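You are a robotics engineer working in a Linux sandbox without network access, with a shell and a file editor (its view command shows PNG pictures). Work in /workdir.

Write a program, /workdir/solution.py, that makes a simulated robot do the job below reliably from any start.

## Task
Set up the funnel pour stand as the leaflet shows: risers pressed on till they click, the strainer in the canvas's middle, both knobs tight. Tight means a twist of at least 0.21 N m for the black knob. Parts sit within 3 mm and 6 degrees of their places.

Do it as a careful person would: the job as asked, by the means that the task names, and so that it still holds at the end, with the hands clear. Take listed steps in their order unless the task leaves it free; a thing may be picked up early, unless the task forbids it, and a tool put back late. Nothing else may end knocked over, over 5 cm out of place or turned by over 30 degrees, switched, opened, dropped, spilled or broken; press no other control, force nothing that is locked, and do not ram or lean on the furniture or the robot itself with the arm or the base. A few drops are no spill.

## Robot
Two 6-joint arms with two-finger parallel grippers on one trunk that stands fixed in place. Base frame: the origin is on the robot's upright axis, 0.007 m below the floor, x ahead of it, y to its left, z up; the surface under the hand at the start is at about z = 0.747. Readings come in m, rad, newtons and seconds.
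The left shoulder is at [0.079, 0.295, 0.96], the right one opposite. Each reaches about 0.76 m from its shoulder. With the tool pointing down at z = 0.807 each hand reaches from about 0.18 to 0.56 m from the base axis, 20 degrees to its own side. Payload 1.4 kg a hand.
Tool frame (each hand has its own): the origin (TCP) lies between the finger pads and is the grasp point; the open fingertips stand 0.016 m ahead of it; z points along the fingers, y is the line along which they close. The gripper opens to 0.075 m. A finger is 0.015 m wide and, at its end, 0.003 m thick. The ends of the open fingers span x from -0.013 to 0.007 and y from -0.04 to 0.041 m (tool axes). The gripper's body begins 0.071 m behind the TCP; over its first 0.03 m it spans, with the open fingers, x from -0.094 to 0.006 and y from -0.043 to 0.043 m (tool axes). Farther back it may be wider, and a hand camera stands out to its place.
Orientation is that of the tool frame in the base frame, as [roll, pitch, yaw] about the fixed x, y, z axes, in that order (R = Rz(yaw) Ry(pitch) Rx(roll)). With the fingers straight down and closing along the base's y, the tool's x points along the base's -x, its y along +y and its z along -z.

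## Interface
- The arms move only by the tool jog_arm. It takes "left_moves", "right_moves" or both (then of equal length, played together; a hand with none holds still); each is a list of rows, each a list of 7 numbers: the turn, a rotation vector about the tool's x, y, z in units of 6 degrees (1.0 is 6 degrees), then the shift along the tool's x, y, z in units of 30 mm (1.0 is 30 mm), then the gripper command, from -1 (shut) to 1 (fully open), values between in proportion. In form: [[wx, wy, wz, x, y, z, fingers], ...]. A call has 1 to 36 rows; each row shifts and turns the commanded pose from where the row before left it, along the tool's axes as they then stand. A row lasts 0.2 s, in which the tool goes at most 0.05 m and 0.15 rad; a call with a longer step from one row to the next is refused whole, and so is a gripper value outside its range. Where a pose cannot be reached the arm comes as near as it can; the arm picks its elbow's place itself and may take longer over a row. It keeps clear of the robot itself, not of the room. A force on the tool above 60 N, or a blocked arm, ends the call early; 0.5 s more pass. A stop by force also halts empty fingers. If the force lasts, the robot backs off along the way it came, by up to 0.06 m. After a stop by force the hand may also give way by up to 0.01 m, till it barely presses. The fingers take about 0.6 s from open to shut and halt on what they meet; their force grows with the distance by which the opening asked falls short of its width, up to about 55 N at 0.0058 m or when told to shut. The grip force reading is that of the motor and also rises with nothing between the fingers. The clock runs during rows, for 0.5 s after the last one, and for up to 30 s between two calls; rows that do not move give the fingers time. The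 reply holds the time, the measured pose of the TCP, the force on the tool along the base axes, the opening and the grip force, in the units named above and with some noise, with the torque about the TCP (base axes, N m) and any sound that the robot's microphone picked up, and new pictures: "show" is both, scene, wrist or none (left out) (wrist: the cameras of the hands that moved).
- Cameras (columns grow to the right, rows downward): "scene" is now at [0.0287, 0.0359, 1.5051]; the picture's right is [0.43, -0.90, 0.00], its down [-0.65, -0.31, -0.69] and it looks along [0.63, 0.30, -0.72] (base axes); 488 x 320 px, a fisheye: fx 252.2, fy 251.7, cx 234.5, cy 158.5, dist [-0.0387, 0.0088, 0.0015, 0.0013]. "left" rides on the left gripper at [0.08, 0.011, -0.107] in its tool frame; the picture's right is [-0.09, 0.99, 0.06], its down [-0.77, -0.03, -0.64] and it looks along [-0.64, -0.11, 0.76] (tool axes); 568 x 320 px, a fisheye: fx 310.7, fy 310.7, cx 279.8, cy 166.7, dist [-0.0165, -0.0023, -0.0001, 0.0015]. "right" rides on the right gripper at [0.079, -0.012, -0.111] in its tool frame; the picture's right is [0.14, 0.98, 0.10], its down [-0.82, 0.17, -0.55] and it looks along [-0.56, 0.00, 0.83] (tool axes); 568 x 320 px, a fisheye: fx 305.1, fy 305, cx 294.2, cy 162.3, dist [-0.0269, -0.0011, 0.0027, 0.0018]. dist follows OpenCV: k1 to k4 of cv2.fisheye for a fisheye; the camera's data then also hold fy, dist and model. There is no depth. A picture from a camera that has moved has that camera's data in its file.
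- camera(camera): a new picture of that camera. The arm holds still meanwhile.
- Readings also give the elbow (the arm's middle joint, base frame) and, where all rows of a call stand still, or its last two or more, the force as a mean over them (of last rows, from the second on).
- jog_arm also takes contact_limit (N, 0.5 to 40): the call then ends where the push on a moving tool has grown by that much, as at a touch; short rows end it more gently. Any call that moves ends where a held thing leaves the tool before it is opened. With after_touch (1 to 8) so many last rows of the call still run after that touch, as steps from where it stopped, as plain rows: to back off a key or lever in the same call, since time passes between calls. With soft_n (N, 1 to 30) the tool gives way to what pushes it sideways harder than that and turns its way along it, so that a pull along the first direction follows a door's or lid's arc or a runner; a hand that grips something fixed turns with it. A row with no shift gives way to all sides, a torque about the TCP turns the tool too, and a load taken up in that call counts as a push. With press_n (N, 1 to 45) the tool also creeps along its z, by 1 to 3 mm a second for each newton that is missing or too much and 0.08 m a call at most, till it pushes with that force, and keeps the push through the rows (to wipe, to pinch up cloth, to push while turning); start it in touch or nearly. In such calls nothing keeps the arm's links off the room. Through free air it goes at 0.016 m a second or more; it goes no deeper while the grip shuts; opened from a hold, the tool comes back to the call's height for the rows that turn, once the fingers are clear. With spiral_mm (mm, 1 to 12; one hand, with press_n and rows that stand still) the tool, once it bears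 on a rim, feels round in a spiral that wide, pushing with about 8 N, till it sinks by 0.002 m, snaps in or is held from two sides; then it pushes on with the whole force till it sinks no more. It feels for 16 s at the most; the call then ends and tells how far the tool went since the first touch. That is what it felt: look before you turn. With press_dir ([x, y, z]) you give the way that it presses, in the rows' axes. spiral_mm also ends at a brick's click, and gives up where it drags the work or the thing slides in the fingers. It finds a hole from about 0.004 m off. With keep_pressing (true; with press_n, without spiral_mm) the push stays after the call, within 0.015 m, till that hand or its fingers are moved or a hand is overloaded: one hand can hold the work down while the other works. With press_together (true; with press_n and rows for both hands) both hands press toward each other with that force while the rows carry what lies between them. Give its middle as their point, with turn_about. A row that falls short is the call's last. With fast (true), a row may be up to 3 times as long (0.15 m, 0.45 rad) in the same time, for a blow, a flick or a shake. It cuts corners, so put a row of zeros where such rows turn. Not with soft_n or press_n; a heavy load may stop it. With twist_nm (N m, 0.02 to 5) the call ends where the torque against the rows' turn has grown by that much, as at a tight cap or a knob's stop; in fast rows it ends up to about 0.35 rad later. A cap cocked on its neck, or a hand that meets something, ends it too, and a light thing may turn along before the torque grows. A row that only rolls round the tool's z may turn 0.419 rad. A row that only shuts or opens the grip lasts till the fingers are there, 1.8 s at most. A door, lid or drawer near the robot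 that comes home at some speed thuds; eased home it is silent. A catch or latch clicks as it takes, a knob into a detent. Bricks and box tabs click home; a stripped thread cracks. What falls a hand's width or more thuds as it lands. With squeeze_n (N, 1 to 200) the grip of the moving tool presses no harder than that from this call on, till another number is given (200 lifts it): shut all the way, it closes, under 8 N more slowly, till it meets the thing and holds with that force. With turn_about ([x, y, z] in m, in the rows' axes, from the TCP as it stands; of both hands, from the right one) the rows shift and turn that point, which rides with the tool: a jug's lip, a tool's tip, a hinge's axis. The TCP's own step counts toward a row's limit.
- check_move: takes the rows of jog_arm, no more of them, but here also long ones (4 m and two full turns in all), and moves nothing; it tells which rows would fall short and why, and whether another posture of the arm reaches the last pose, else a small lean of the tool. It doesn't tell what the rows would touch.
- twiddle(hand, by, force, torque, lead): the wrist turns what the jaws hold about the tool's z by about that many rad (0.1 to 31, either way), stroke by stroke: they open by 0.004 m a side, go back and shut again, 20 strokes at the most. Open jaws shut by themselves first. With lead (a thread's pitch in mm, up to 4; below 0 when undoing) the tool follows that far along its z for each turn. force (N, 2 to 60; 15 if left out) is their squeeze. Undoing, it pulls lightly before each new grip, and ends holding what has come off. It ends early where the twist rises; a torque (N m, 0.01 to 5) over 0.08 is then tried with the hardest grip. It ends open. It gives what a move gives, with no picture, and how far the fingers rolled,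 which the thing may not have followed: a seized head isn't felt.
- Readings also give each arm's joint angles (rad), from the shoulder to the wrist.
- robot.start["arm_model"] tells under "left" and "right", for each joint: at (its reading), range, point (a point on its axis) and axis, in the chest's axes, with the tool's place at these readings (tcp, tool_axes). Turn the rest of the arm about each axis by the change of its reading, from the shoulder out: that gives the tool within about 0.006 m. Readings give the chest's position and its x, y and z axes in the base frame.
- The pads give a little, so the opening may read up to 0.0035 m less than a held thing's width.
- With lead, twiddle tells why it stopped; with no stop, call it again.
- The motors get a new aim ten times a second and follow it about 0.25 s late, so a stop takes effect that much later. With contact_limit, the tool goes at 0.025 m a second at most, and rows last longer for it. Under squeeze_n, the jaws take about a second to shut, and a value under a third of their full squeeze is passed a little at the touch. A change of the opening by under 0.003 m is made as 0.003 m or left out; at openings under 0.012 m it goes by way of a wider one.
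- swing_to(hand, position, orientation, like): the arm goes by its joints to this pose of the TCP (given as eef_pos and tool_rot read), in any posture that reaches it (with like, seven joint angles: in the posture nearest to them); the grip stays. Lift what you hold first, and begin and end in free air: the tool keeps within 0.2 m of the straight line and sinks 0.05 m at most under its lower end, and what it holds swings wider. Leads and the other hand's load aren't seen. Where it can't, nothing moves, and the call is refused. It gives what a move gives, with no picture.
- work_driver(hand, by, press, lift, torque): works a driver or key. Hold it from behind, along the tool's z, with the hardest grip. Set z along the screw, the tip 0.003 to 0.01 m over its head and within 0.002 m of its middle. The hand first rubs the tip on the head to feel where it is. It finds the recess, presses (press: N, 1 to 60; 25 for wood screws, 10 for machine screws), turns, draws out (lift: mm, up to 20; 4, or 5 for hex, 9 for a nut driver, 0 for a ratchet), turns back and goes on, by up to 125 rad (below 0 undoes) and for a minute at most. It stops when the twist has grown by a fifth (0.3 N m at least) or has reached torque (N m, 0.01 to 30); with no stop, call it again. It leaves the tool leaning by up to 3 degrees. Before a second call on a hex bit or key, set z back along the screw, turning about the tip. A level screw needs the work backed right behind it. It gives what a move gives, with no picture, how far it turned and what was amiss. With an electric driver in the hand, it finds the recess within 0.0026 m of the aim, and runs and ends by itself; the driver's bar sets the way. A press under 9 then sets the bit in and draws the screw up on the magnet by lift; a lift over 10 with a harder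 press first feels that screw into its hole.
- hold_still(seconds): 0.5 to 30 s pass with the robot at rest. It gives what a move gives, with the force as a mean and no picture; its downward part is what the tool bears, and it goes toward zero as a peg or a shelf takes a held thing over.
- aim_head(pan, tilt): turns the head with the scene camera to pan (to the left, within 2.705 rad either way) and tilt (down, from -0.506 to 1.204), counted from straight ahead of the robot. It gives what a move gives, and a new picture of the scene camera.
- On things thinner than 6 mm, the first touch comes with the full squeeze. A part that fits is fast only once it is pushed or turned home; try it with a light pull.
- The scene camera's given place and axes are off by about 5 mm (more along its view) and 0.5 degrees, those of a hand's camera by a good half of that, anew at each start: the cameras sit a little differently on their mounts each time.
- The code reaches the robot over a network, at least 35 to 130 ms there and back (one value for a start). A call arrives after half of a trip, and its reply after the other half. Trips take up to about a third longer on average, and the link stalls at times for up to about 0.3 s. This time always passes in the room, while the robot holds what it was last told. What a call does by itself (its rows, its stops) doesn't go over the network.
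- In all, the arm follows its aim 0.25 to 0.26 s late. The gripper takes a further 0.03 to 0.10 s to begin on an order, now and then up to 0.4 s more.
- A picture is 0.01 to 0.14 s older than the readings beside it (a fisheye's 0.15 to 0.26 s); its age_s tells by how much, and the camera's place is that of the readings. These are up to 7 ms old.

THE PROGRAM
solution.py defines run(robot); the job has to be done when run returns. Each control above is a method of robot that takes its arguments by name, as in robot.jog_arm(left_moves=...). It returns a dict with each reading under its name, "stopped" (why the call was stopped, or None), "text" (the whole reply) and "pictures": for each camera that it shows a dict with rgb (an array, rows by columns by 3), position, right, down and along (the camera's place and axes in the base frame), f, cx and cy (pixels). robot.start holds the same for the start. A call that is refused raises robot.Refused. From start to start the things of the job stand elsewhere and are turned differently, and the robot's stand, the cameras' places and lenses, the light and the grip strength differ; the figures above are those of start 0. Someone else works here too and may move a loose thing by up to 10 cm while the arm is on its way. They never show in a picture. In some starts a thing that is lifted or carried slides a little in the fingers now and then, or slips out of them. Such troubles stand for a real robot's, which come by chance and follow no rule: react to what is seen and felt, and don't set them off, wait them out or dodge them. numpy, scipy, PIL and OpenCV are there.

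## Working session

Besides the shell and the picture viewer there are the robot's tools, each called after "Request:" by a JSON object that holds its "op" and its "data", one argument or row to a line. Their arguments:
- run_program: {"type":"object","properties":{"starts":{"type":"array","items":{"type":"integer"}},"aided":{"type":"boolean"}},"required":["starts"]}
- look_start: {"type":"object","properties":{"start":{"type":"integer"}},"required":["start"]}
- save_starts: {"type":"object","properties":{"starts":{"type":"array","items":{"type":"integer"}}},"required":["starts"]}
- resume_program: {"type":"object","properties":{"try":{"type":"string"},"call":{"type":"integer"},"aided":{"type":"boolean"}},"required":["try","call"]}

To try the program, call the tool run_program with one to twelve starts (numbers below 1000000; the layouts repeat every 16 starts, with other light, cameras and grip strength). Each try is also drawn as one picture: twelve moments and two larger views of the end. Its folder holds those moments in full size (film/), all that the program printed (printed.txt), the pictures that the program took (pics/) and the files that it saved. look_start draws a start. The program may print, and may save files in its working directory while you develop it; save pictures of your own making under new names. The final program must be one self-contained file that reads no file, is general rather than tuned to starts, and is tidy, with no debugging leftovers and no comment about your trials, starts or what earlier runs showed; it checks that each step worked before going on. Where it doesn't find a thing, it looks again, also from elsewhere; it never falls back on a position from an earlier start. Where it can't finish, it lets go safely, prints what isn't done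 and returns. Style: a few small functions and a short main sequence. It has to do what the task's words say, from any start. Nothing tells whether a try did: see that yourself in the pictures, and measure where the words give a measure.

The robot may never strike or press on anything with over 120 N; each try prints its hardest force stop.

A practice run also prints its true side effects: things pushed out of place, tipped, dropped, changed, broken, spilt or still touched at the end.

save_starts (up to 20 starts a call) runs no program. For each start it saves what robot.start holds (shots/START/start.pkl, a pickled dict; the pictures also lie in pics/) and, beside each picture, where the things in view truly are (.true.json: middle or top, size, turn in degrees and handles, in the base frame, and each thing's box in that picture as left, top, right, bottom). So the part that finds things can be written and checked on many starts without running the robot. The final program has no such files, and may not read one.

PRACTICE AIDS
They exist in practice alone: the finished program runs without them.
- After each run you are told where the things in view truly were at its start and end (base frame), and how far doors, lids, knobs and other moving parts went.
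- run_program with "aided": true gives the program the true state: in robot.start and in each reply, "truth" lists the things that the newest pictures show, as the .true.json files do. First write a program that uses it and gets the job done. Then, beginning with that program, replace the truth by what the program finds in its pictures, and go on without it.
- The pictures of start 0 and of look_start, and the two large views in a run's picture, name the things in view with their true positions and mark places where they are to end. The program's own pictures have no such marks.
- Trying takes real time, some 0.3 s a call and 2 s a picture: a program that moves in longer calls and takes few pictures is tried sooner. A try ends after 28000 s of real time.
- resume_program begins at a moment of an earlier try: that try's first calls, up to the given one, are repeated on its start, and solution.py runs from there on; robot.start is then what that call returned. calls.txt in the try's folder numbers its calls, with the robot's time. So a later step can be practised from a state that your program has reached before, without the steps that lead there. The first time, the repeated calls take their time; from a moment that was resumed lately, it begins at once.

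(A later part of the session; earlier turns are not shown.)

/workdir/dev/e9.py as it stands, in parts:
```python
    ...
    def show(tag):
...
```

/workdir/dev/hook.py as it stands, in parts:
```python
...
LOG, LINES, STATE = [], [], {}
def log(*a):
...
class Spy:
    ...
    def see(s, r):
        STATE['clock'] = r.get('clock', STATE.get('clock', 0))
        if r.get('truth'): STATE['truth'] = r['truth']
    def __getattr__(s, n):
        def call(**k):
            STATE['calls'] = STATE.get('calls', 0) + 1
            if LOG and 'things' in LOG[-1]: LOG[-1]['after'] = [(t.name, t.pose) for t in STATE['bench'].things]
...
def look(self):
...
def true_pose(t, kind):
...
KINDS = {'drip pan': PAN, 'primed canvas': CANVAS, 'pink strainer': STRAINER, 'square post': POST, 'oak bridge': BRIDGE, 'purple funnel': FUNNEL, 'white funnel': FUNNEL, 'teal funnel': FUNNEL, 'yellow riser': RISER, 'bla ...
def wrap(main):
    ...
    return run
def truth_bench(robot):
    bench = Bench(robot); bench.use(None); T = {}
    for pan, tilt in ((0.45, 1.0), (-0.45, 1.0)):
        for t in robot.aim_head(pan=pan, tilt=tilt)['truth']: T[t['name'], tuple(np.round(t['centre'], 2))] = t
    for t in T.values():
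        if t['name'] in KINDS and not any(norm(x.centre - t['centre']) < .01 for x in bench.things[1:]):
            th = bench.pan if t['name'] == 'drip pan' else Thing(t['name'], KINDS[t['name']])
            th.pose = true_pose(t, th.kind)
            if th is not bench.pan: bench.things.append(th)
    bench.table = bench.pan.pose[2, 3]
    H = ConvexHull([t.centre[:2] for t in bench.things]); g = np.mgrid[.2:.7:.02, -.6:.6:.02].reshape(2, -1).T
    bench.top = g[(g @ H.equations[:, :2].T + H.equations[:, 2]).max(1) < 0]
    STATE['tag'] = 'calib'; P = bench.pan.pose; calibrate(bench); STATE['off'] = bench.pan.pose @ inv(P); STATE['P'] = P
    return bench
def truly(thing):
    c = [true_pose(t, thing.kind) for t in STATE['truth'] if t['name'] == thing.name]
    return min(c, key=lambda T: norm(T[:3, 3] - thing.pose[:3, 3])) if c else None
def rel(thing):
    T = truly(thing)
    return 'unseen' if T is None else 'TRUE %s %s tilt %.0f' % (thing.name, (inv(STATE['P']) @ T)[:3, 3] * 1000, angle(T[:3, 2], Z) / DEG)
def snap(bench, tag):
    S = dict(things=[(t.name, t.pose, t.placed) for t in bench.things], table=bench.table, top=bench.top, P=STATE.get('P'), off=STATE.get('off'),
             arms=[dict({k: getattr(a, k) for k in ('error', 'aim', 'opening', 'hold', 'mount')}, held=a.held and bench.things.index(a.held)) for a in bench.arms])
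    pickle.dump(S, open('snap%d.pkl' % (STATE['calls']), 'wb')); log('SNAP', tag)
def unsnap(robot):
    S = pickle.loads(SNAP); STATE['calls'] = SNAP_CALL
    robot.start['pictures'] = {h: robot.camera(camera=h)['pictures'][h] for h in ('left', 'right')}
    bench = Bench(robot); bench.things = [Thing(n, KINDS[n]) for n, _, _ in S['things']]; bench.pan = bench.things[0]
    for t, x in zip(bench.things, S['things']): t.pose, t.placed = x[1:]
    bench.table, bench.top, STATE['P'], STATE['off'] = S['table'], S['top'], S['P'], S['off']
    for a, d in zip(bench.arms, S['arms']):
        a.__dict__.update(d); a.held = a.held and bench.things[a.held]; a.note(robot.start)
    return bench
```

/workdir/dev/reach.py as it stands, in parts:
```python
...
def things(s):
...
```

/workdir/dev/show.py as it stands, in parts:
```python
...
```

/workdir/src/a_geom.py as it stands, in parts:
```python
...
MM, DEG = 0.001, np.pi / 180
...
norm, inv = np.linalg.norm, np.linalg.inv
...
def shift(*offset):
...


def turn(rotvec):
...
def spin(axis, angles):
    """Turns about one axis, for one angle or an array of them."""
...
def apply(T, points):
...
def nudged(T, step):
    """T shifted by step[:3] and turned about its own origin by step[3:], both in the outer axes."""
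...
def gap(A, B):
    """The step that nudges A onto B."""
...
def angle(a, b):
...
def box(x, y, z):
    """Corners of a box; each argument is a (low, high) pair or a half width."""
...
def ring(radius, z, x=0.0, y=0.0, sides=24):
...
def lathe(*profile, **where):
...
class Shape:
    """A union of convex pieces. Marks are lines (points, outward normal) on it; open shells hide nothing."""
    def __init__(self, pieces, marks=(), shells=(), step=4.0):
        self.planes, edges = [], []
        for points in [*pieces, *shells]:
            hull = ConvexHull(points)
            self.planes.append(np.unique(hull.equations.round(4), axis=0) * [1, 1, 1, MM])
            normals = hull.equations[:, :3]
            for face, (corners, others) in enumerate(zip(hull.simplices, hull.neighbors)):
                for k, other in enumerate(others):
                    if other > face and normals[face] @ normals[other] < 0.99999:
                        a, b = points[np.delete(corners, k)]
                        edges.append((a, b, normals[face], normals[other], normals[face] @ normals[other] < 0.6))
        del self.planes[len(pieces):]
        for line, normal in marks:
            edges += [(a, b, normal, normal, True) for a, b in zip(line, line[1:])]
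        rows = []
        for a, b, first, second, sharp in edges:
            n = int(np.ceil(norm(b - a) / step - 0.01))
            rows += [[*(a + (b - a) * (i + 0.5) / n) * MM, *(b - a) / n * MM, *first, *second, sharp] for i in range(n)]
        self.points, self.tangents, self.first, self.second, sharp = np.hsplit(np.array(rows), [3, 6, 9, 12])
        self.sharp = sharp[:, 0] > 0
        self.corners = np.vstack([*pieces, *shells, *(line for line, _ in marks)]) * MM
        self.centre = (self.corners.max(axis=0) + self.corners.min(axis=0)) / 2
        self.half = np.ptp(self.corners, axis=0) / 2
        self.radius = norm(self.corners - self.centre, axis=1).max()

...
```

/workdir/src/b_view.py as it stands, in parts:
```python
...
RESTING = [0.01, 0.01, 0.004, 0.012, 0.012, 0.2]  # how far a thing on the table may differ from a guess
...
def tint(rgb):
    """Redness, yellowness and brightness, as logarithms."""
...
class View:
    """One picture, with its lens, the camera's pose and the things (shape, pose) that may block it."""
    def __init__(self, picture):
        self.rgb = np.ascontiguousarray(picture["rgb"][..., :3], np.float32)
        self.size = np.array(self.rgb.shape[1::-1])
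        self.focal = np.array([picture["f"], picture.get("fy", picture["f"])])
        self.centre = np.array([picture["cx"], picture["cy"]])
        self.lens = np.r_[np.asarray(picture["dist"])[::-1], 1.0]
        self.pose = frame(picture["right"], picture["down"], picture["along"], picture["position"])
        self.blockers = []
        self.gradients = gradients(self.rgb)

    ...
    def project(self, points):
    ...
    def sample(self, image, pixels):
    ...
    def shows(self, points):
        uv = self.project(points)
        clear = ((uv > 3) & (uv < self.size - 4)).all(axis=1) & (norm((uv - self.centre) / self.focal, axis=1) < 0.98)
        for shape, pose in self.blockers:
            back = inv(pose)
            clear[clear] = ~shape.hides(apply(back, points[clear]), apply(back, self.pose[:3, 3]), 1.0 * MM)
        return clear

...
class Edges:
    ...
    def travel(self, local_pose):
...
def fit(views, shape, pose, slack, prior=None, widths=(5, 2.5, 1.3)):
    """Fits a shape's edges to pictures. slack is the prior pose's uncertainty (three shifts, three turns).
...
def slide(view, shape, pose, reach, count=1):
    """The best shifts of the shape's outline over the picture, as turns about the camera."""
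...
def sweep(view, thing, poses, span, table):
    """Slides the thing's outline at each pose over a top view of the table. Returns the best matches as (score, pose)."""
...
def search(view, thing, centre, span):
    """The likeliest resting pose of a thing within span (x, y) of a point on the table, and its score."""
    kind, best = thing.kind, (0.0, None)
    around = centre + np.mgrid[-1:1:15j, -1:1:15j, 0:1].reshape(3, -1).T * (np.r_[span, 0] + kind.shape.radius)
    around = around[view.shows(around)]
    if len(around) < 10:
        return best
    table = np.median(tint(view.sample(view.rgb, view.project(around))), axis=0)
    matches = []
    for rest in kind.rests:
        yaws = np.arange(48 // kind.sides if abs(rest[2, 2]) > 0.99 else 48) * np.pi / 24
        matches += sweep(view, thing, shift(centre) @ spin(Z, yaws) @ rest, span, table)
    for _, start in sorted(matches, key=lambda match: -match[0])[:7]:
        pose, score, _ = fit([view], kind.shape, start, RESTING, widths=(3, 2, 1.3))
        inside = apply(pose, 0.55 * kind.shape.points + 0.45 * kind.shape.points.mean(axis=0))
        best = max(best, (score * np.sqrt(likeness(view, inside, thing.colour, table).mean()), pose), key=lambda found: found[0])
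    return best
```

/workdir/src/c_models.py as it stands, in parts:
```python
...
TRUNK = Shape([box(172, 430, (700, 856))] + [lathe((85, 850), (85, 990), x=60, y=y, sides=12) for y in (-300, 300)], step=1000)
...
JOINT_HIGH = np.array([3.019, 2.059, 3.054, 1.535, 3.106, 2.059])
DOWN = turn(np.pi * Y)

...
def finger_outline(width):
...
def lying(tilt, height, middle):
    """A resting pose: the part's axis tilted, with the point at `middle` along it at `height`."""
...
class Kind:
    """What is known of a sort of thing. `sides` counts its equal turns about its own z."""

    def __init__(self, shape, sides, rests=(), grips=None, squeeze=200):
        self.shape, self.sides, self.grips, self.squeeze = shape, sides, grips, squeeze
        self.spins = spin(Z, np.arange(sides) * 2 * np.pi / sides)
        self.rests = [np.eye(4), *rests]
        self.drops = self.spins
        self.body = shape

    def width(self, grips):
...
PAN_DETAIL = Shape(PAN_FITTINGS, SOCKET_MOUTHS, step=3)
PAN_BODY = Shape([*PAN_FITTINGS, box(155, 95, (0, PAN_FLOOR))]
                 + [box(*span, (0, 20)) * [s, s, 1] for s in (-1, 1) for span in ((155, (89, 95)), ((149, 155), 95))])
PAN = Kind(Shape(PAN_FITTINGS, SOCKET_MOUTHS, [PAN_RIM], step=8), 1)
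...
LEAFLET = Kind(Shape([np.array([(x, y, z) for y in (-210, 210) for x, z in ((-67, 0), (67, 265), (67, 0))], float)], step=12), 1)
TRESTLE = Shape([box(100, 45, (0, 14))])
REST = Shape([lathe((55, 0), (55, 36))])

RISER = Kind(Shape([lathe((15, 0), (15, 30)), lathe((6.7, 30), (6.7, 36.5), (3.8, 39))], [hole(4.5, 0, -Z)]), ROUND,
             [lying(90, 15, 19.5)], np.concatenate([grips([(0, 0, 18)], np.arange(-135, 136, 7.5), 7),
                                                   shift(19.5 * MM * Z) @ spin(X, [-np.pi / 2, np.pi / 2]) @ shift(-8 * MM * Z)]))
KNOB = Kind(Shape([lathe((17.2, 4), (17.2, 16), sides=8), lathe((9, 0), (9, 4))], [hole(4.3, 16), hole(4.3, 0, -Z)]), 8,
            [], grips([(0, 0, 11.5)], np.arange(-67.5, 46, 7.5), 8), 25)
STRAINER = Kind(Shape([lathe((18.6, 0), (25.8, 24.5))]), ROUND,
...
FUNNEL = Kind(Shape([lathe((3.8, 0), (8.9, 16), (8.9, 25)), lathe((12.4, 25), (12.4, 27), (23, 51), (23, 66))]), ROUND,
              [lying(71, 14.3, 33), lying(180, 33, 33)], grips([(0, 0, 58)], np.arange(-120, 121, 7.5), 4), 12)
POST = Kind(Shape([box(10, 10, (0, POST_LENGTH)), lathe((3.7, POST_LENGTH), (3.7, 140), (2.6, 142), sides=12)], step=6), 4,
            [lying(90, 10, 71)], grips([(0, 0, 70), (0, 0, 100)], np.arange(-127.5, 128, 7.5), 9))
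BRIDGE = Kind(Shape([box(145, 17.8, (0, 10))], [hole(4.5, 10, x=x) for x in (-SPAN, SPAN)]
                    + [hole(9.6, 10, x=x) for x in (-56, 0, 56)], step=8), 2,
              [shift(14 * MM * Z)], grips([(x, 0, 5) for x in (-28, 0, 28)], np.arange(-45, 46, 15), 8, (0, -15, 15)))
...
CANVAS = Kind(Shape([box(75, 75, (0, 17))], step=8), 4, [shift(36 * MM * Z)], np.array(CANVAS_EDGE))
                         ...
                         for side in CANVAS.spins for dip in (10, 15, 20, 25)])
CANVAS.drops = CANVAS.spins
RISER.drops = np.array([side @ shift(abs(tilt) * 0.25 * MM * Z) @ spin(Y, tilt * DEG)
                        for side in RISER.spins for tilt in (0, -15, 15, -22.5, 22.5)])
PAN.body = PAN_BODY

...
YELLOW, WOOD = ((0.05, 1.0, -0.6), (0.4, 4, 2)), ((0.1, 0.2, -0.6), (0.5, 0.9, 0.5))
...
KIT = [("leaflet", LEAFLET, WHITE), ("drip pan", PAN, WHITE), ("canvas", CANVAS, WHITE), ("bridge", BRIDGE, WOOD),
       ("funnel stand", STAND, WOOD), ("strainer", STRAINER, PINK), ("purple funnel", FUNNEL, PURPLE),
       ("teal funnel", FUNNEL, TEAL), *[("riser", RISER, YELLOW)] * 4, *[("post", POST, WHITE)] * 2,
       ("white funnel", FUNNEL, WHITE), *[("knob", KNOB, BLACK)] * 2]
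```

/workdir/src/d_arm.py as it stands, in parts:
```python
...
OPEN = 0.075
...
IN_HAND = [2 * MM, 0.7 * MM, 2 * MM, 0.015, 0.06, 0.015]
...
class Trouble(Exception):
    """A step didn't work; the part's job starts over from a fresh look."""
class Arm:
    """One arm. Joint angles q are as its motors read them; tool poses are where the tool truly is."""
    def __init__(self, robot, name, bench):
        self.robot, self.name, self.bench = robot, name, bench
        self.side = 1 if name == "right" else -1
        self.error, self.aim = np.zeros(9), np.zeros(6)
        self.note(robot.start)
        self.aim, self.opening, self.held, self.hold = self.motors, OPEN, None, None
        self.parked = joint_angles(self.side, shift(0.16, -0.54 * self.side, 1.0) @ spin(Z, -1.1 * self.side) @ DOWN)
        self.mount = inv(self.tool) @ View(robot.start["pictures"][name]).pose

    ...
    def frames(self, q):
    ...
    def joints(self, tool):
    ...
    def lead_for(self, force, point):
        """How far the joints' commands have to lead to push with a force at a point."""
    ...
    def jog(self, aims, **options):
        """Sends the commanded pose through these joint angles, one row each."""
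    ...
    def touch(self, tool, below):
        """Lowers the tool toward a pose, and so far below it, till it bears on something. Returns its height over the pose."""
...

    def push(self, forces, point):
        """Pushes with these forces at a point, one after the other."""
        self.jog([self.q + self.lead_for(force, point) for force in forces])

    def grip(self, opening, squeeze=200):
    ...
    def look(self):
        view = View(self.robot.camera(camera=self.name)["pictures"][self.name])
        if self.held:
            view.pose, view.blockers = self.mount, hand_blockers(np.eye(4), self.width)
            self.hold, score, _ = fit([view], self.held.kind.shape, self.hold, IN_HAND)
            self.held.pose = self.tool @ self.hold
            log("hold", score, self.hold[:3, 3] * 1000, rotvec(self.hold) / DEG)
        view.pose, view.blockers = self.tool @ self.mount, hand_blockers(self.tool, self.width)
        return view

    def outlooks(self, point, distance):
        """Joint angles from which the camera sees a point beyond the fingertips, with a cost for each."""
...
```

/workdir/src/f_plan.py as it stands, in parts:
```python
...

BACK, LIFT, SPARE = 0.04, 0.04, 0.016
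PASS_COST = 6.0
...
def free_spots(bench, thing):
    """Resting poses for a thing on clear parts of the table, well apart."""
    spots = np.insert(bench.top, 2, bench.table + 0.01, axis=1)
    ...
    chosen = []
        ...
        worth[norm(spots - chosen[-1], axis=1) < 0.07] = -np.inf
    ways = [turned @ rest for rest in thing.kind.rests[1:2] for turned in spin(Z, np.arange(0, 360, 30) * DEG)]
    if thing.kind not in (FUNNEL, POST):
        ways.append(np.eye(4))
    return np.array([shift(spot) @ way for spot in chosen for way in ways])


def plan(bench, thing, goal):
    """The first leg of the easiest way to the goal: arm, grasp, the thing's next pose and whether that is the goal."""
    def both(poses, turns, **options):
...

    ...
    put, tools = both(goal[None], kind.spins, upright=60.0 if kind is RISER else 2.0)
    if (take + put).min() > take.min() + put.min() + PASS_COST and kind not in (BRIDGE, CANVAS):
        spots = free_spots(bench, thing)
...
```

View /tmp/m.png

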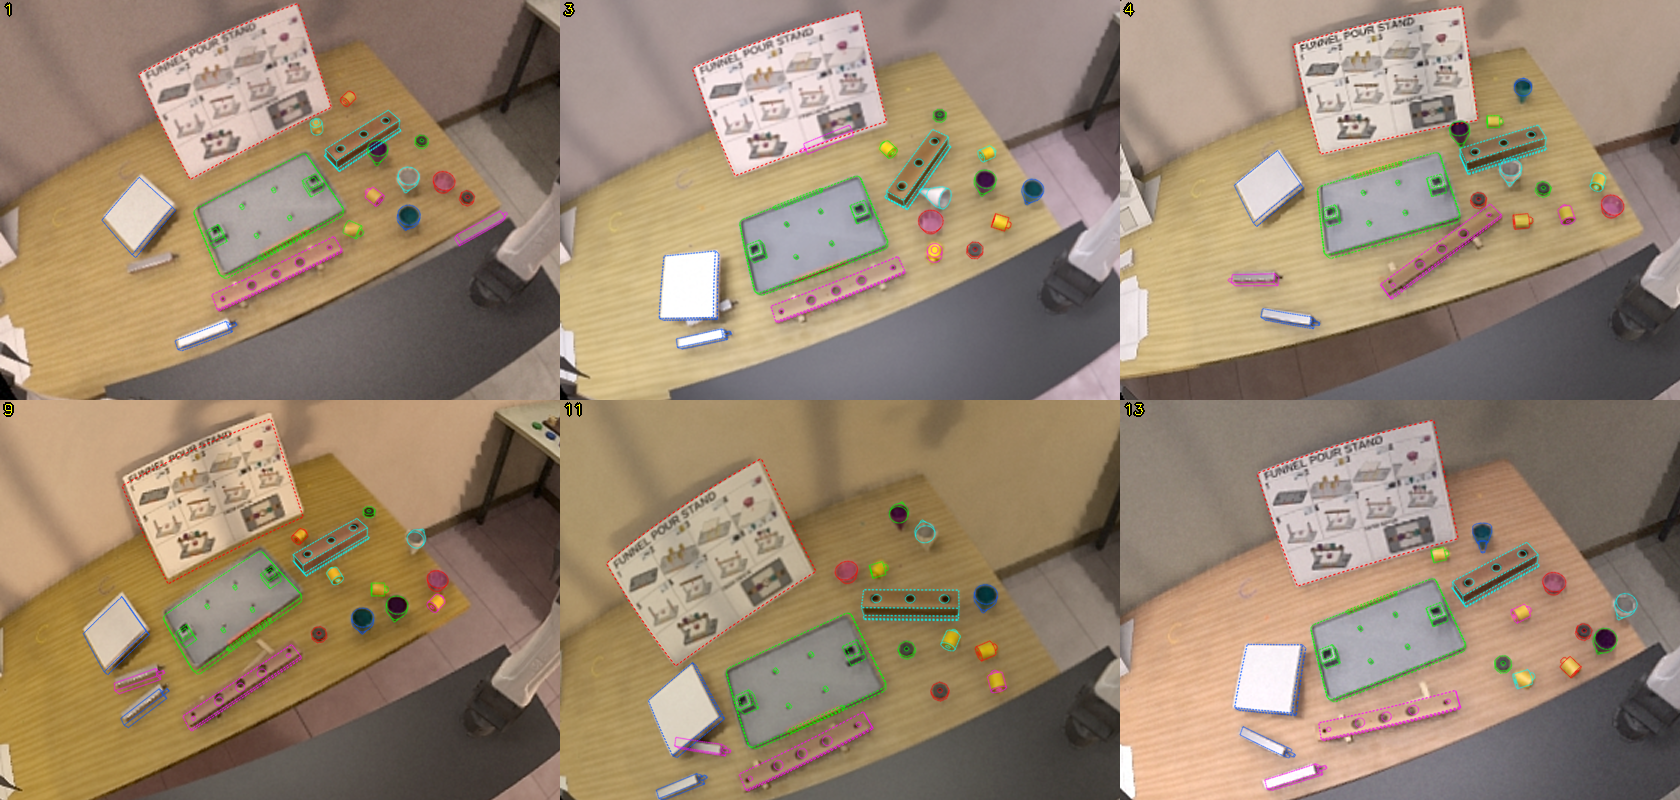

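```bash
cd /workdir && python3 - <<'E'
p='src/a_geom.py';s=open(p).read()
s=s.replace('''        self.planes, edges = [], []
''','''        self.pieces, self.marks, self.planes, edges = pieces, marks, [], []
''')
s+='''

def joined(parts):
    """One shape made of several (shape, pose)."""
    pieces = [apply(pose, piece * MM) / MM for shape, pose in parts for piece in shape.pieces]
    return Shape(pieces, [(apply(pose, line * MM) / MM, pose[:3, :3] @ normal) for shape, pose in parts for line, normal in shape.marks])
'''
open(p,'w').write(s)
p='src/b_view.py';s=open(p).read()
s=s.replace('''        matches += sweep(view, thing, shift(centre) @ spin(Z, yaws) @ rest, span, table)
    for _, start in sorted''','''        odds = 1.0 if rest is kind.rests[0] else 0.88
        matches += [(odds * score, odds, pose) for score, pose in sweep(view, thing, shift(centre) @ spin(Z, yaws) @ rest, span, table)]
    for _, odds, start in sorted''').replace("(score * np.sqrt(likeness","(odds * score * np.sqrt(likeness")
s+='''

def track(view, shape, pose, slack, reach):
    """Fits a shape that lies within reach pixels of a pose; returns the new pose and its score."""
    starts = [np.eye(4)] + slide(view, shape, pose, reach, 2)
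    return max((fit([view], shape, move @ pose, slack, pose)[:2] for move in starts), key=lambda found: found[1])
'''
open(p,'w').write(s)
p='src/c_models.py';s=open(p).read()
s=s.replace("rests=(), grips","rests=(UPRIGHT,), grips").replace('''        self.rests = [np.eye(4), *rests]
        self.drops = self.spins
        self.body = shape
''','''        self.rests, self.steady, self.drops = rests, rests[:1], self.spins
        self.body = self.detail = shape
''').replace("DOWN = turn(np.pi * Y)","UPRIGHT, DOWN = np.eye(4), turn(np.pi * Y)")
s=s.replace("[lying(90, 15, 19.5)]","[lying(90, 15, 19.5), UPRIGHT]").replace("[], grips","[UPRIGHT], grips").replace("[lying(71,","[UPRIGHT, lying(71,")
s=s.replace("TRESTLE = Shape([box(100, 45, (0, 14))])\nREST = Shape([lathe((55, 0), (55, 36))])","REST = Kind(Shape([box(35, 35, (0, 50))], step=6), 4)")
s=s.replace("PAN.body = PAN_BODY","PAN.body, PAN.detail = PAN_BODY, PAN_DETAIL\nRISER.steady, FUNNEL.steady, BRIDGE.steady, CANVAS.steady = RISER.rests, FUNNEL.rests[1:2], [], []")
open(p,'w').write(s)
p='src/f_plan.py';s=open(p).read()
a=s.index('    ways = [turned');b=s.index('    return np.array([shift(spot)')
s=s[:a]+'''    ways = [spin(Z, yaw * DEG) @ rest for rest in thing.kind.steady for yaw in range(0, 30 if rest is UPRIGHT else 360, 30)]
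'''+s[b:]
s=s.replace("if (take + put).min() > take.min() + put.min() + PASS_COST and kind not in (BRIDGE, CANVAS):","if (take + put).min() > take.min() + put.min() + PASS_COST and kind.steady:")
open(p,'w').write(s)
p='src/d_arm.py';s=open(p).read()
s=s.replace("self.hold, score, _ = fit([view], self.held.kind.shape, self.hold, IN_HAND)","self.hold, score = track(view, self.held.kind.shape, self.hold, IN_HAND, 20)")
s=s.replace('''        self.jog([self.q + self.lead_for(force, point) for force in forces])
''','''        aims = [self.aim]
        for force in forces:
            aim = base + self.lead_for(force, point)
            aims += list(np.linspace(aims[-1], aim, 2 + int(abs(aim - aims[-1]).max() / 0.03))[1:])
        return self.jog(aims[1:])
''').replace("def push(self, forces, point):","def push(self, base, forces, point):").replace("Pushes with these forces at a point, one after the other.","Pushes from joint angles base with these forces at a point, one after the other.")
open(p,'w').write(s)
E
cat > src/e_bench.py <<'E'


# ---------------------------------------------------------------- the bench

FOUND = 0.33  # the lowest score that counts as a sighting


class Thing:
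    def __init__(self, name, kind, colour):
        self.name, self.kind, self.colour, self.pose, self.placed = name, kind, colour, None, False

    @property
    def centre(self):
        return apply(self.pose, self.kind.shape.centre)


class Bench:
    """The table, what is on it and the two arms that work there."""

    def __init__(self, robot):
        self.robot, self.table, self.top, self.head_error = robot, 0.74, None, np.eye(4)
        self.things = [Thing(*entry) for entry in KIT]
        self.pan, = self.named("drip pan")
        self.arms = [Arm(robot, name, self) for name in ("right", "left")]

    def named(self, name):
        return [thing for thing in self.things if thing.name == name]

    def obstacles(self, *ignored):
        return [(t.kind.body, t.pose) for t in self.things if t not in ignored and t.pose is not None]

    def distance(self, points, reach, ignore=None):
        """How far points lie from the nearest thing, up to reach."""
        room = np.full(points.shape[:-1], reach)
        x, y, z = np.ascontiguousarray(np.moveaxis(points, -1, 0))
        for shape, pose in [(TRUNK, UPRIGHT), *self.obstacles(ignore)]:
            centre, half = apply(pose, shape.centre), abs(pose[:3, :3]) @ shape.half
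            near = (abs(x - centre[0]) - half[0] < room) & (abs(y - centre[1]) - half[1] < room) & (z - centre[2] - half[2] < room)
            room[near] = np.minimum(room[near], shape.distance(apply(inv(pose), points[near])))
        return room

    def move(self, thing, pose):
        """Notes a thing's new pose; the pan and what is placed on it go together."""
        if thing.placed:
            step = pose @ inv(thing.pose)
            for other in self.things:
                other.pose = step @ other.pose if other.placed else other.pose
        thing.pose = pose

    def search(self, view, thing, middle, span, wrong=()):
        view.others = self.obstacles(thing) + [(thing.kind.body, pose) for pose in wrong]
        return search(view, thing, np.r_[middle[:2], self.table], span)

    def use(self, arm):
        """Gets every other arm out of the way."""
        for other in self.arms:
            if other is not arm and abs(other.q - other.parked).max() > 0.2:
                other.travel(other.parked)
        return arm

    def look_at(self, point, distance, choice=0):
        """A hand's picture of a point; each choice looks from another side."""
        options = [(cost + 2 * (abs(arm.q - arm.parked).max() < 0.2), arm, q)
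                   for arm in self.arms for q, cost in zip(*arm.outlooks(point, distance))]
        if not options:
            raise Trouble("no hand can look there")
        for _ in range(choice + 1):
            _, arm, q = min(options, key=lambda option: option[0])
            options = [option for option in options if option[1] is not arm or norm(option[2] - q) > 1.0] or options
        arm.opening = OPEN
        self.use(arm).travel(q)
        return arm.look()


def survey(bench, things, wrong=()):
    """Finds things with the head's camera, though not at the poses that have proved wrong."""
    bench.use(None)
    views = {y: View(bench.robot.aim_head(pan=1.8 * y, tilt=1.0)["pictures"]["scene"]) for y in (0.25, -0.25)}
    for view in views.values():
        view.pose, view.blockers = bench.head_error @ view.pose, [(TRUNK, shift(-0.012 * X))]
    for thing in things:
        x, depth = (0.78, 0.15) if thing.kind is LEAFLET else (0.49, 0.32)
        found = [(*bench.search(view, thing, (x, y), (depth, 0.32), wrong), view) for y, view in views.items()]
        score, pose, view = max(found, key=lambda entry: entry[0])
        if thing is bench.pan:
            stripe = np.linspace((-0.05, -0.093, 0.018), (0.05, -0.093, 0.018), 9)
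            pose = max(pose, pose @ spin(Z, np.pi), key=lambda p: tint(view.sample(view.rgb, view.project(apply(p, stripe))))[:, 0].mean())
        bench.move(thing, pose)
        log("survey", thing.name, score, thing.centre, thing.pose[:3, 2])
    return views


def locate(bench, thing):
    """Finds a loose thing, and its neighbours, from close by; where it is gone, looks for it all over."""
    wrong = []
    for attempt in range(12):
        before = thing.centre
        view = bench.look_at(before, 0.2 + 0.6 * thing.kind.shape.radius, attempt % 2)
        for other in bench.things:
            if other.pose is not None and not other.placed and other is not thing and other.kind is not LEAFLET:
                if norm(other.centre - before) < 0.12 + other.kind.shape.radius and view.shows(other.centre[None]).all():
                    score, pose = bench.search(view, other, other.centre, [0.06 if other.kind is FUNNEL else 0.02] * 2)
                    other.pose = pose if score > FOUND + 0.05 else other.pose
        for span in (0.02, 0.11):
            score, pose = bench.search(view, thing, before, (span, span))
            log("locate", thing.name, span, score, pose is not None and (gap(thing.pose, pose) * 1000, pose[:3, 2]))
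            if score > FOUND + 0.08:
                break
        if score > FOUND:
            bench.move(thing, pose)
            if norm(thing.centre - before) < 0.03:
                return
        elif attempt % 2:
            wrong.append(thing.pose)
            survey(bench, [thing], wrong)
    raise Trouble("the %s isn't to be found" % thing.name)


def sight_pan(bench, view):
    guess, slack = bench.pan.pose, [0.02] * 3 + [0.1] * 3
    rough = max((fit([view], PAN.shape, move @ guess, slack, widths=(8, 5, 2.5, 1.3))
                 for move in slide(view, PAN.shape, guess, 44, 3)), key=lambda found: found[1])
    return fit([view], PAN_DETAIL, rough[0], slack, widths=(3, 2, 1.3))


def calibrate(bench):
    """Finds each arm's joint errors, its camera's seat and the pan's pose from pictures of the pan."""
    first, sightings = bench.pan.pose, []
    spread = np.r_[0.008, 0.008, 0.008, 0.01, np.tile([0.015, 0.015, 0.012, 0.05, 0.03, 0.06, 0.007, 0.007, 0.007], 2)]

    def misfit(x):
        values = x * spread
        bench.pan.pose = nudged(first, np.r_[values[:3], 0, 0, values[3]])
        bench.arms[0].error, bench.arms[1].error = values[4:13], values[13:]
        return np.concatenate([x] + [weight @ gap(arm.frames(q)[2] @ arm.mount @ seen, bench.pan.pose) for arm, q, seen, weight in sightings])

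    x = np.zeros(len(spread))
    for arm in bench.arms:
        choices, cost = bench.use(arm).outlooks(bench.pan.centre, 0.29)
        apart, views = np.full(len(choices), 2.0), []
        while len(views) < 8 and sum(s[0] is arm for s in sightings) < 5:
            goal = choices[np.argmax(apart - 0.3 * cost)]
            apart = np.minimum(apart, norm(choices - goal, axis=1))
            arm.travel(goal)
            view = arm.look()
            pose, score, info = sight_pan(bench, view)
            if score > 0.45:
                noise = 4 * inv(info + np.eye(6)) + np.diag([0.8 * MM] * 3 + [0.3 * DEG] * 3) ** 2
                sightings.append((arm, arm.q, inv(view.pose) @ pose, np.linalg.cholesky(inv(noise)).T))
            log("sight", arm.name, score, gap(pose, bench.pan.pose) * 1000)
            view.pose, view.blockers = arm.given_mount, []
            views.append(view)
            seat = fit(views, finger_outline(OPEN), np.eye(4), [0.003] * 3 + [0.004] * 3, widths=(12, 8, 5, 2.5, 1.3))[0]
            arm.mount = inv(seat) @ arm.given_mount
            x = least_squares(misfit, x).x
            misfit(x)
            bench.table = bench.pan.pose[2, 3]
        if sum(s[0] is arm for s in sightings) < 3:
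            return False
    log("calibrated", x, misfit(x)[len(x):].std(), bench.pan.pose[:3, 3])
    return True


def take_stock(bench):
    """Finds everything, and ties arms and cameras to the pan, which has to lie still meanwhile."""
    for _ in range(4):
        for thing in bench.things:
            thing.pose = None
        survey(bench, bench.things)
        seen = bench.pan.pose
        if calibrate(bench):
            known = bench.pan.pose
            survey(bench, [bench.pan])
            if norm(gap(seen, bench.pan.pose)[:2]) < 0.01:
                break
    else:
        raise Trouble("the hands' cameras don't find the drip pan")
    bench.head_error = shift(gap(seen, known)[:3])
    for thing in bench.things:
        thing.pose = bench.head_error @ thing.pose
    bench.pan.pose, bench.pan.placed = known, True
    sides = ConvexHull([t.centre[:2] for t in bench.things if t.kind is not POST]).equations
    spots = np.mgrid[0.2:0.7:0.02, -0.6:0.6:0.02, 1:2].reshape(3, -1).T
    spots = spots[(spots @ sides.T).max(axis=1) < 0] * [1, 1, bench.table]
    bench.top = spots[BRIDGE.shape.distance(apply(inv(bench.named("bridge")[0].pose), spots)) > 0.045, :2]
E
cat > src/g_hands.py <<'E'


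# ---------------------------------------------------------------- taking, carrying and letting go

STANDING = [0.01, 0.01, 0.01, 0.015, 0.015, 0.03]  # how far the stand may differ from where it was last seen


def pick(arm, thing, grasp):
    kind, hold = thing.kind, inv(grasp) @ thing.pose
    grip = min((side @ grip for side in kind.turns for grip in kind.grips), key=lambda g: norm(g - inv(hold)))
    arm.opening = OPEN
    arm.bench.use(arm).travel(arm.joints(grasp @ shift(-BACK * Z)))
    arm.opening = min(kind.width(grip) + kind.spare, OPEN)
    for reach, steps in (40, (0.032, 0.024)), (10, (0.012, 0.004, 0)):
        view = arm.look()
        view.others = arm.bench.obstacles(thing)
        pose, score = track(view, kind.shape, thing.pose, RESTING, reach)
        log("refit", thing.name, score, gap(thing.pose, pose) * 1000)
        if score < FOUND:
            raise Trouble("the %s isn't where it was seen" % thing.name)
        thing.pose = pose
        for back in steps:
            arm.move(thing.pose @ inv(hold) @ shift(-back * Z))
    log("at grasp", gap(thing.pose @ inv(hold), arm.tool) * 1000)
    arm.grip(0, kind.squeeze)
    arm.held, arm.hold = thing, inv(grip)
    arm.move(shift(LIFT * Z) @ arm.tool)
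    log("gripped", kind.width(grip), arm.width)


def let_go(arm):
    """Takes the load off the arm, opens a little and draws back."""
    arm.push(arm.q, [0 * Z], arm.tool[:3, 3])
    thing, arm.held = arm.held, None
    thing.pose = arm.tool @ arm.hold
    arm.grip(arm.width + thing.kind.spare)
    arm.move(arm.tool @ shift(-BACK * Z))


def set_down(arm, pose):
    arm.travel(arm.joints(shift(LIFT * Z) @ pose @ inv(arm.hold)))
    arm.look()
    arm.move(shift(0.012 * Z) @ pose @ inv(arm.hold))
    arm.touch(pose @ inv(arm.hold), 0.02)
    let_go(arm)


def line_up(arm, anchors, pose, heights):
    """Brings the held part down over a pose on the stand, steering by the anchors' look. Returns that pose as now known."""
    bench, base = arm.bench, anchors[0]
    seat, shape = inv(base.pose) @ pose, joined([(t.kind.detail, inv(base.pose) @ t.pose) for t in anchors])
    arm.travel(arm.joints(shift((heights[0] + 0.016) * Z) @ pose @ inv(arm.hold)))
    for k, height in enumerate(heights):
        view = arm.look()
        view.others = bench.obstacles(*anchors)
        pose, score = track(view, shape, base.pose, STANDING, 8 if k else 30)
        log("anchor", score, gap(base.pose, pose) * 1000, "line", gap(pose @ seat, arm.held.pose) * 1000, rel(arm.held))
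        bench.move(base, pose)
        for above in (height + 3 * MM, height):
            arm.move(shift(above * Z) @ base.pose @ seat @ inv(arm.hold))
    return base.pose @ seat
E
python3 - <<'E'
p='/workdir/src/b_view.py';s=open(p).read()
s=s.replace("self.blockers = []","self.blockers, self.others = [], []").replace("for shape, pose in self.blockers:","for shape, pose in self.blockers + self.others:")
open(p,'w').write(s)
p='/workdir/src/d_arm.py';s=open(p).read()
s=s.replace("        self.mount = inv(self.tool)","        self.mount = self.given_mount = inv(self.reading)")
open(p,'w').write(s)
p='/workdir/src/c_models.py';s=open(p).read()
s=s.replace("        self.spins = spin(Z,","        self.spare = 0.016\n        self.spins = self.turns = spin(Z,").replace("CANVAS.drops = CANVAS.spins","CANVAS.spare = 0.028")
open(p,'w').write(s)
p='/workdir/src/f_plan.py';s=open(p).read()
s=s.replace("+ SPARE","+ kind.spare").replace("BACK, LIFT, SPARE = 0.04, 0.04, 0.016","BACK, LIFT = 0.04, 0.04")
open(p,'w').write(s)
p='/workdir/dev/hook.py';s=open(p).read()
a=s.index('def truth_bench');b=s.index('def snap')
s=s[:a]+'''def truly(thing):
    c = [true_pose(t, thing.kind) for t in STATE.get('truth', []) if thing.name in t['name']]
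    return min(c, key=lambda T: norm(T[:3, 3] - thing.pose[:3, 3])) if c else None
def rel(thing):
    T = truly(thing)
    if T is None or 'P' not in STATE: return ''
    T = inv(STATE['P']) @ T
    return 'TRUE %s tilt %.0f yaw %.0f' % ((apply(T, thing.kind.shape.centre) - thing.kind.shape.centre).round(4) * 1000, angle(T[:3, 2], Z) / DEG, np.arctan2(T[1, 0], T[0, 0]) / DEG)
'''+s[b:]
s=s.replace("if r.get('truth'): STATE['truth'] = r['truth']","""if r.get('truth'):
            STATE['truth'] = r['truth']
            for t in r['truth']:
                if t['name'] == 'drip pan': STATE['P'] = true_pose(t, PAN)""")
s=s.replace("bench.things = [Thing(n, KINDS[n]) for n, _, _ in S['things']]; bench.pan = bench.things[0]","bench.things += [Thing('rest', REST, WOOD)] * (len(S['things']) - len(KIT))")
s=s.replace("off=STATE.get('off')","off=bench.head_error").replace("STATE['P'], STATE['off'] =","STATE['P'], bench.head_error =")
open(p,'w').write(s)
p='/workdir/dev/show.py';s=open(p).read()
import re
s=re.sub(r"KINDS = .*","KINDS = dict([k[:2] for k in KIT],rest=REST)",s);open(p,'w').write(s)
E
cat > src/h_steps.py <<'E'


# ---------------------------------------------------------------- the leaflet's steps

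def bring(bench, thing, base, seat):
    """Gets a thing into a hand that can take it to its seat on base. Returns that arm and the pose to aim for."""
    for _ in range(6):
        locate(bench, thing)
        arm, grasp, pose, last = plan(bench, thing, base.pose @ seat)
        pick(arm, thing, grasp)
        if last:
            return arm, pose
        set_down(arm, pose)
    raise Trouble("no good hold on the %s" % thing.name)


def feel_in(arm, pose, depth):
    """Lowers the held part onto its seat; where it stays up on a rim, circles it about under a light push."""
    tool = pose @ inv(arm.hold)
    for sideways in (1.0, 1.5, 2.0, 2.5, 3.0):
        height = arm.touch(tool, 3 * MM)
        log("felt", height, rel(arm.held))
        if height < depth:
            return True
        arm.push(arm.joints(shift(height * Z) @ tool), [*(ring(sideways, -1.5, sides=12)), -1.5 * Z], pose[:3, 3] + height * Z)
    return False


def press_riser(arm, pose):
    pose = line_up(arm, [arm.bench.pan], pose, (0.022, 0.015, 0.012))
    tool = pose @ inv(arm.hold)
    feel_in(arm, pose, 0.008)
    for force in (6, 12, 20, 28, 36, 44):
        reply = arm.push(arm.joints(tool), [-force * Z] * 2, pose[:3, 3])
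        log("push", force, gap(tool, arm.tool) * 1000)
        if "snap" in reply["text"]:
            break
    arm.push(arm.joints(tool), [0 * Z], pose[:3, 3])
    let_go(arm)
E
cat > dev/e14.py <<'E'
def main(robot):
    bench = Bench(robot); take_stock(bench); snap(bench, 'calibrated')
    for k, (th, (x, y)) in enumerate(zip(bench.named('riser'), ((1, 1), (-1, 1), (1, -1), (-1, -1)))):
        arm, pose = bring(bench, th, bench.pan, shift(x * .042, y * .042, .0085))
        press_riser(arm, pose); th.placed = True
        arm.look(); log('END', rel(th)); snap(bench, 'riser')
run = wrap(main)
E
dev/build.sh e14
```

```text
ok 0.5s
```

Request:
{"op": "run_program", "data": {
  "starts": [1,2,3,7],
  "aided": true
}}

```text
start 1: the program ran to its end; ended at 174 s after 62 calls; force stops 0; side effects: none; picture: runs/020_start1/film.png
truly, at the start (base frame, m): drip pan middle [0.449, -0.011, 0.755], turned -84.0 degrees; primed canvas middle [0.558, 0.295, 0.783], turned -59.0 degrees; pink strainer middle [0.336, -0.405, 0.75], turned -5.0 degrees; square post middle [0.231, 0.208, 0.748], turned 91.0 degrees; square post middle [0.433, 0.294, 0.748], turned 85.0 degrees; oak bridge middle [0.292, 0.024, 0.757], turned 94.0 degrees; purple funnel middle [0.457, -0.293, 0.771], turned 121.0 degrees; white funnel middle [0.362, -0.317, 0.771], turned -126.0 degrees; teal funnel middle [0.279, -0.271, 0.771], turned -99.0 degrees; yellow riser middle [0.674, -0.313, 0.753], turned 117.0 degrees; yellow riser middle [0.378, -0.241, 0.753], turned 19.0 degrees; yellow riser middle [0.615, -0.202, 0.753], turned 173.0 degrees; yellow riser middle [0.321, -0.166, 0.753], turned -106.0 degrees; black knob middle [0.279, -0.438, 0.746],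 turned -90.0 degrees; black knob middle [0.468, -0.424, 0.746], turned -11.0 degrees; wooden trestle middle [0.292, 0.024, 0.745], turned -86.0 degrees
truly, at the end (base frame, m): drip pan middle [0.449, -0.011, 0.755], turned -84.0 degrees; primed canvas middle [0.558, 0.295, 0.783], turned -59.0 degrees; pink strainer middle [0.336, -0.405, 0.75], turned -5.0 degrees; square post middle [0.231, 0.208, 0.748], turned 91.0 degrees; square post middle [0.433, 0.294, 0.748], turned 85.0 degrees; oak bridge middle [0.292, 0.024, 0.757], turned 94.0 degrees; purple funnel middle [0.457, -0.293, 0.771], turned 121.0 degrees; white funnel middle [0.362, -0.317, 0.771], turned -126.0 degrees; teal funnel middle [0.279, -0.271, 0.771], turned -99.0 degrees; yellow riser middle [0.399, -0.243, 0.757], turned 148.0 degrees; yellow riser middle [0.615, -0.202, 0.753], turned 173.0 degrees; yellow riser middle [0.321, -0.166, 0.753], turned -106.0 degrees; black knob middle [0.279, -0.438, 0.746], turned -90.0 degrees; black knob middle [0.468, -0.424, 0.746], turned -11.0 degrees; funnel stand middle [0.531, -0.293, 0.756], turned -77.0 degrees; leaflet middle [0.741, -0.045, 0.871], turned -82.0 degrees
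truly, parts that move: white box lid flap turns from 90 (shut) to 0 (open) degrees: 0 at the start, 0 to 0 on the way, 0 at the end
^^^^^^^^^^^^^^^^^^^^^^^^^^
  File "solution.py", line 926, in plan
    raise Trouble("no hand can bring the %s to its place" % thing.name)
<run_path>.Trouble: no hand can bring the riser to its place

start 2: the program ran to its end; ended at 237 s after 100 calls; force stops 0; side effects: rig riser2 is still touched; rig bridge is still touched; picture: runs/020_start2/film.png
truly, at the start (base frame, m): drip pan middle [0.591, 0.04, 0.766], turned 88.0 degrees; primed canvas middle [0.595, 0.316, 0.794], turned 83.0 degrees; pink strainer middle [0.535, -0.452, 0.762], turned 41.0 degrees; square post middle [0.399, 0.198, 0.759], turned 81.0 degrees; square post middle [0.538, 0.314, 0.759], turned 81.0 degrees; oak bridge middle [0.416, -0.071, 0.768], turned 76.0 degrees; purple funnel middle [0.41, -0.302, 0.782], turned 19.0 degrees; white funnel middle [0.723, -0.312, 0.782], turned -8.0 degrees; teal funnel middle [0.341, -0.282, 0.782], turned -96.0 degrees; yellow riser middle [0.504, -0.305, 0.764], turned 62.0 degrees; yellow riser middle [0.7, -0.214, 0.764], turned -128.0 degrees; yellow riser middle [0.499, -0.378, 0.764], turned -177.0 degrees; yellow riser middle [0.405, -0.43, 0.764], turned -156.0 degrees; black knob middle [0.518, -0.212, 0.757], turned -149.0 degrees; black knob middle [0.325, -0.182, 0.757], turned -24.0 degrees; wooden trestle middle [0.43, -0.064, 0.756], turned -96.0 degrees
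truly, at the end (base frame, m): drip pan middle [0.591, 0.04, 0.766], turned 88.0 degrees; primed canvas middle [0.61, 0.32, 0.794], turned 38.0 degrees; pink strainer middle [0.535, -0.452, 0.762], turned 41.0 degrees; square post middle [0.399, 0.198, 0.759], turned 81.0 degrees; square post middle [0.538, 0.314, 0.759], turned 81.0 degrees; oak bridge middle [0.416, -0.073, 0.768], turned 76.0 degrees; purple funnel middle [0.41, -0.302, 0.782], turned 19.0 degrees; white funnel middle [0.723, -0.312, 0.782], turned -8.0 degrees; teal funnel middle [0.341, -0.282, 0.782], turned -96.0 degrees; yellow riser middle [0.504, -0.305, 0.764], turned 62.0 degrees; yellow riser middle [0.7, -0.214, 0.764], turned -128.0 degrees; yellow riser middle [0.552, 0.085, 0.783], turned 152.0 degrees; yellow riser middle [0.405, -0.43, 0.764], turned -156.0 degrees; black knob middle [0.518, -0.212, 0.757], turned -149.0 degrees; black knob middle [0.325, -0.182, 0.757], turned -24.0 degrees; wooden trestle middle [0.43, -0.064, 0.756], turned -96.0 degrees
le "solution.py", line 594, in jog
    raise Trouble(why)
<run_path>.Trouble: stopped in row 4 (left hand): the arm was blocked (hand on something outside); the commanded pose is now the measured one

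start 3: the program ran to its end; ended at 627 s after 337 calls; force stops 0; side effects: none; picture: runs/020_start3/film.png
truly, at the start (base frame, m): drip pan middle [0.42, 0.065, 0.758], turned -91.0 degrees; primed canvas middle [0.39, 0.366, 0.786], turned 74.0 degrees; pink strainer middle [0.333, -0.188, 0.753], turned 27.0 degrees; square post middle [0.276, 0.373, 0.751], turned 85.0 degrees; square post middle [0.326, 0.339, 0.751], turned 93.0 degrees; oak bridge middle [0.27, 0.049, 0.76], turned 90.0 degrees; purple funnel middle [0.353, -0.327, 0.774], turned 63.0 degrees; white funnel middle [0.393, -0.221, 0.755], turned 117.0 degrees; teal funnel middle [0.287, -0.41, 0.774], turned -154.0 degrees; yellow riser middle [0.264, -0.163, 0.756], turned 139.0 degrees; yellow riser middle [0.547, -0.182, 0.756], turned -159.0 degrees; yellow riser middle [0.264, -0.326, 0.756], turned -143.0 degrees; yellow riser middle [0.439, -0.393, 0.756], turned -80.0 degrees; black knob middle [0.238, -0.245, 0.749], turned 111.0 degrees; black knob middle [0.6, -0.343, 0.749], turned 137.0 degrees; wooden trestle middle [0.27, 0.049, 0.748], turned -90.0 degrees
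truly, at the end (base frame, m): drip pan middle [0.42, 0.065, 0.758], turned -91.0 degrees; primed canvas middle [0.39, 0.366, 0.786], turned 74.0 degrees; pink strainer middle [0.333, -0.188, 0.753], turned 27.0 degrees; square post middle [0.276, 0.373, 0.751], turned 85.0 degrees; square post middle [0.326, 0.339, 0.751], turned 93.0 degrees; oak bridge middle [0.27, 0.049, 0.76], turned 90.0 degrees; purple funnel middle [0.353, -0.327, 0.774], turned 63.0 degrees; white funnel middle [0.393, -0.221, 0.755], turned 117.0 degrees; teal funnel middle [0.286, -0.394, 0.756], turned -166.0 degrees; yellow riser middle [0.269, -0.082, 0.784], turned 93.0 degrees; yellow riser middle [0.379, 0.107, 0.768], turned -136.0 degrees; yellow riser middle [0.377, 0.023, 0.768], turned 4.0 degrees; yellow riser middle [0.463, 0.106, 0.768], turned 20.0 degrees; black knob middle [0.238, -0.245, 0.749], turned 111.0 degrees; black knob middle [0.6, -0.343, 0.749], turned 137.0 degrees; wooden trestle middle [0.27, 0.049, 0.748], turned -90.0 degrees

start 7: the program ran to its end; ended at 283 s after 144 calls; force stops 0; side effects: none; picture: runs/020_start7/film.png
truly, at the start (base frame, m): drip pan middle [0.558, -0.061, 0.757], turned -79.0 degrees; primed canvas middle [0.666, 0.205, 0.785], turned 89.0 degrees; pink strainer middle [0.35, -0.337, 0.753], turned -108.0 degrees; square post middle [0.418, 0.196, 0.75], turned 93.0 degrees; square post middle [0.531, 0.243, 0.75], turned 71.0 degrees; oak bridge middle [0.373, -0.093, 0.759], turned 96.0 degrees; purple funnel middle [0.516, -0.508, 0.773], turned -156.0 degrees; white funnel middle [0.726, -0.514, 0.773], turned 167.0 degrees; teal funnel middle [0.513, -0.421, 0.773], turned 135.0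 degrees; yellow riser middle [0.485, -0.35, 0.755], turned 63.0 degrees; yellow riser middle [0.418, -0.521, 0.755], turned -104.0 degrees; yellow riser middle [0.69, -0.257, 0.755], turned 108.0 degrees; yellow riser middle [0.44, -0.25, 0.755], turned -90.0 degrees; black knob middle [0.762, -0.432, 0.748], turned -148.0 degrees; black knob middle [0.426, -0.336, 0.748], turned -18.0 degrees
truly, at the end (base frame, m): drip pan middle [0.558, -0.061, 0.757], turned -79.0 degrees; primed canvas middle [0.666, 0.205, 0.785], turned 89.0 degrees; pink strainer middle [0.35, -0.337, 0.753], turned -108.0 degrees; square post middle [0.418, 0.196, 0.75], turned 93.0 degrees; square post middle [0.531, 0.243, 0.75], turned 71.0 degrees; oak bridge middle [0.373, -0.093, 0.759], turned 96.0 degrees; purple funnel middle [0.516, -0.508, 0.773], turned -156.0 degrees; white funnel middle [0.726, -0.514, 0.773], turned 167.0 degrees; teal funnel middle [0.54, -0.413, 0.755], turned 112.0 degrees; yellow riser middle [0.478, -0.346, 0.755], turned 152.0 degrees; yellow riser middle [0.607, -0.094, 0.768], turned -121.0 degrees; yellow riser middle [0.69, -0.257, 0.755], turned 108.0 degrees; yellow riser middle [0.592, -0.012, 0.768], turned -162.0 degrees; black knob middle [0.762, -0.432, 0.748], turned -148.0 degrees; black knob middle [0.426, -0.336, 0.748], turned -18.0 degrees; funnel stand middle [0.598, -0.375, 0.758], turned -69.0 degrees
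^^^^^^^^^^^^^^^^^^^^^^^^^^
  File "solution.py", line 926, in plan
    raise Trouble("no hand can bring the %s to its place" % thing.name)
<run_path>.Trouble: no hand can bring the riser to its place
```

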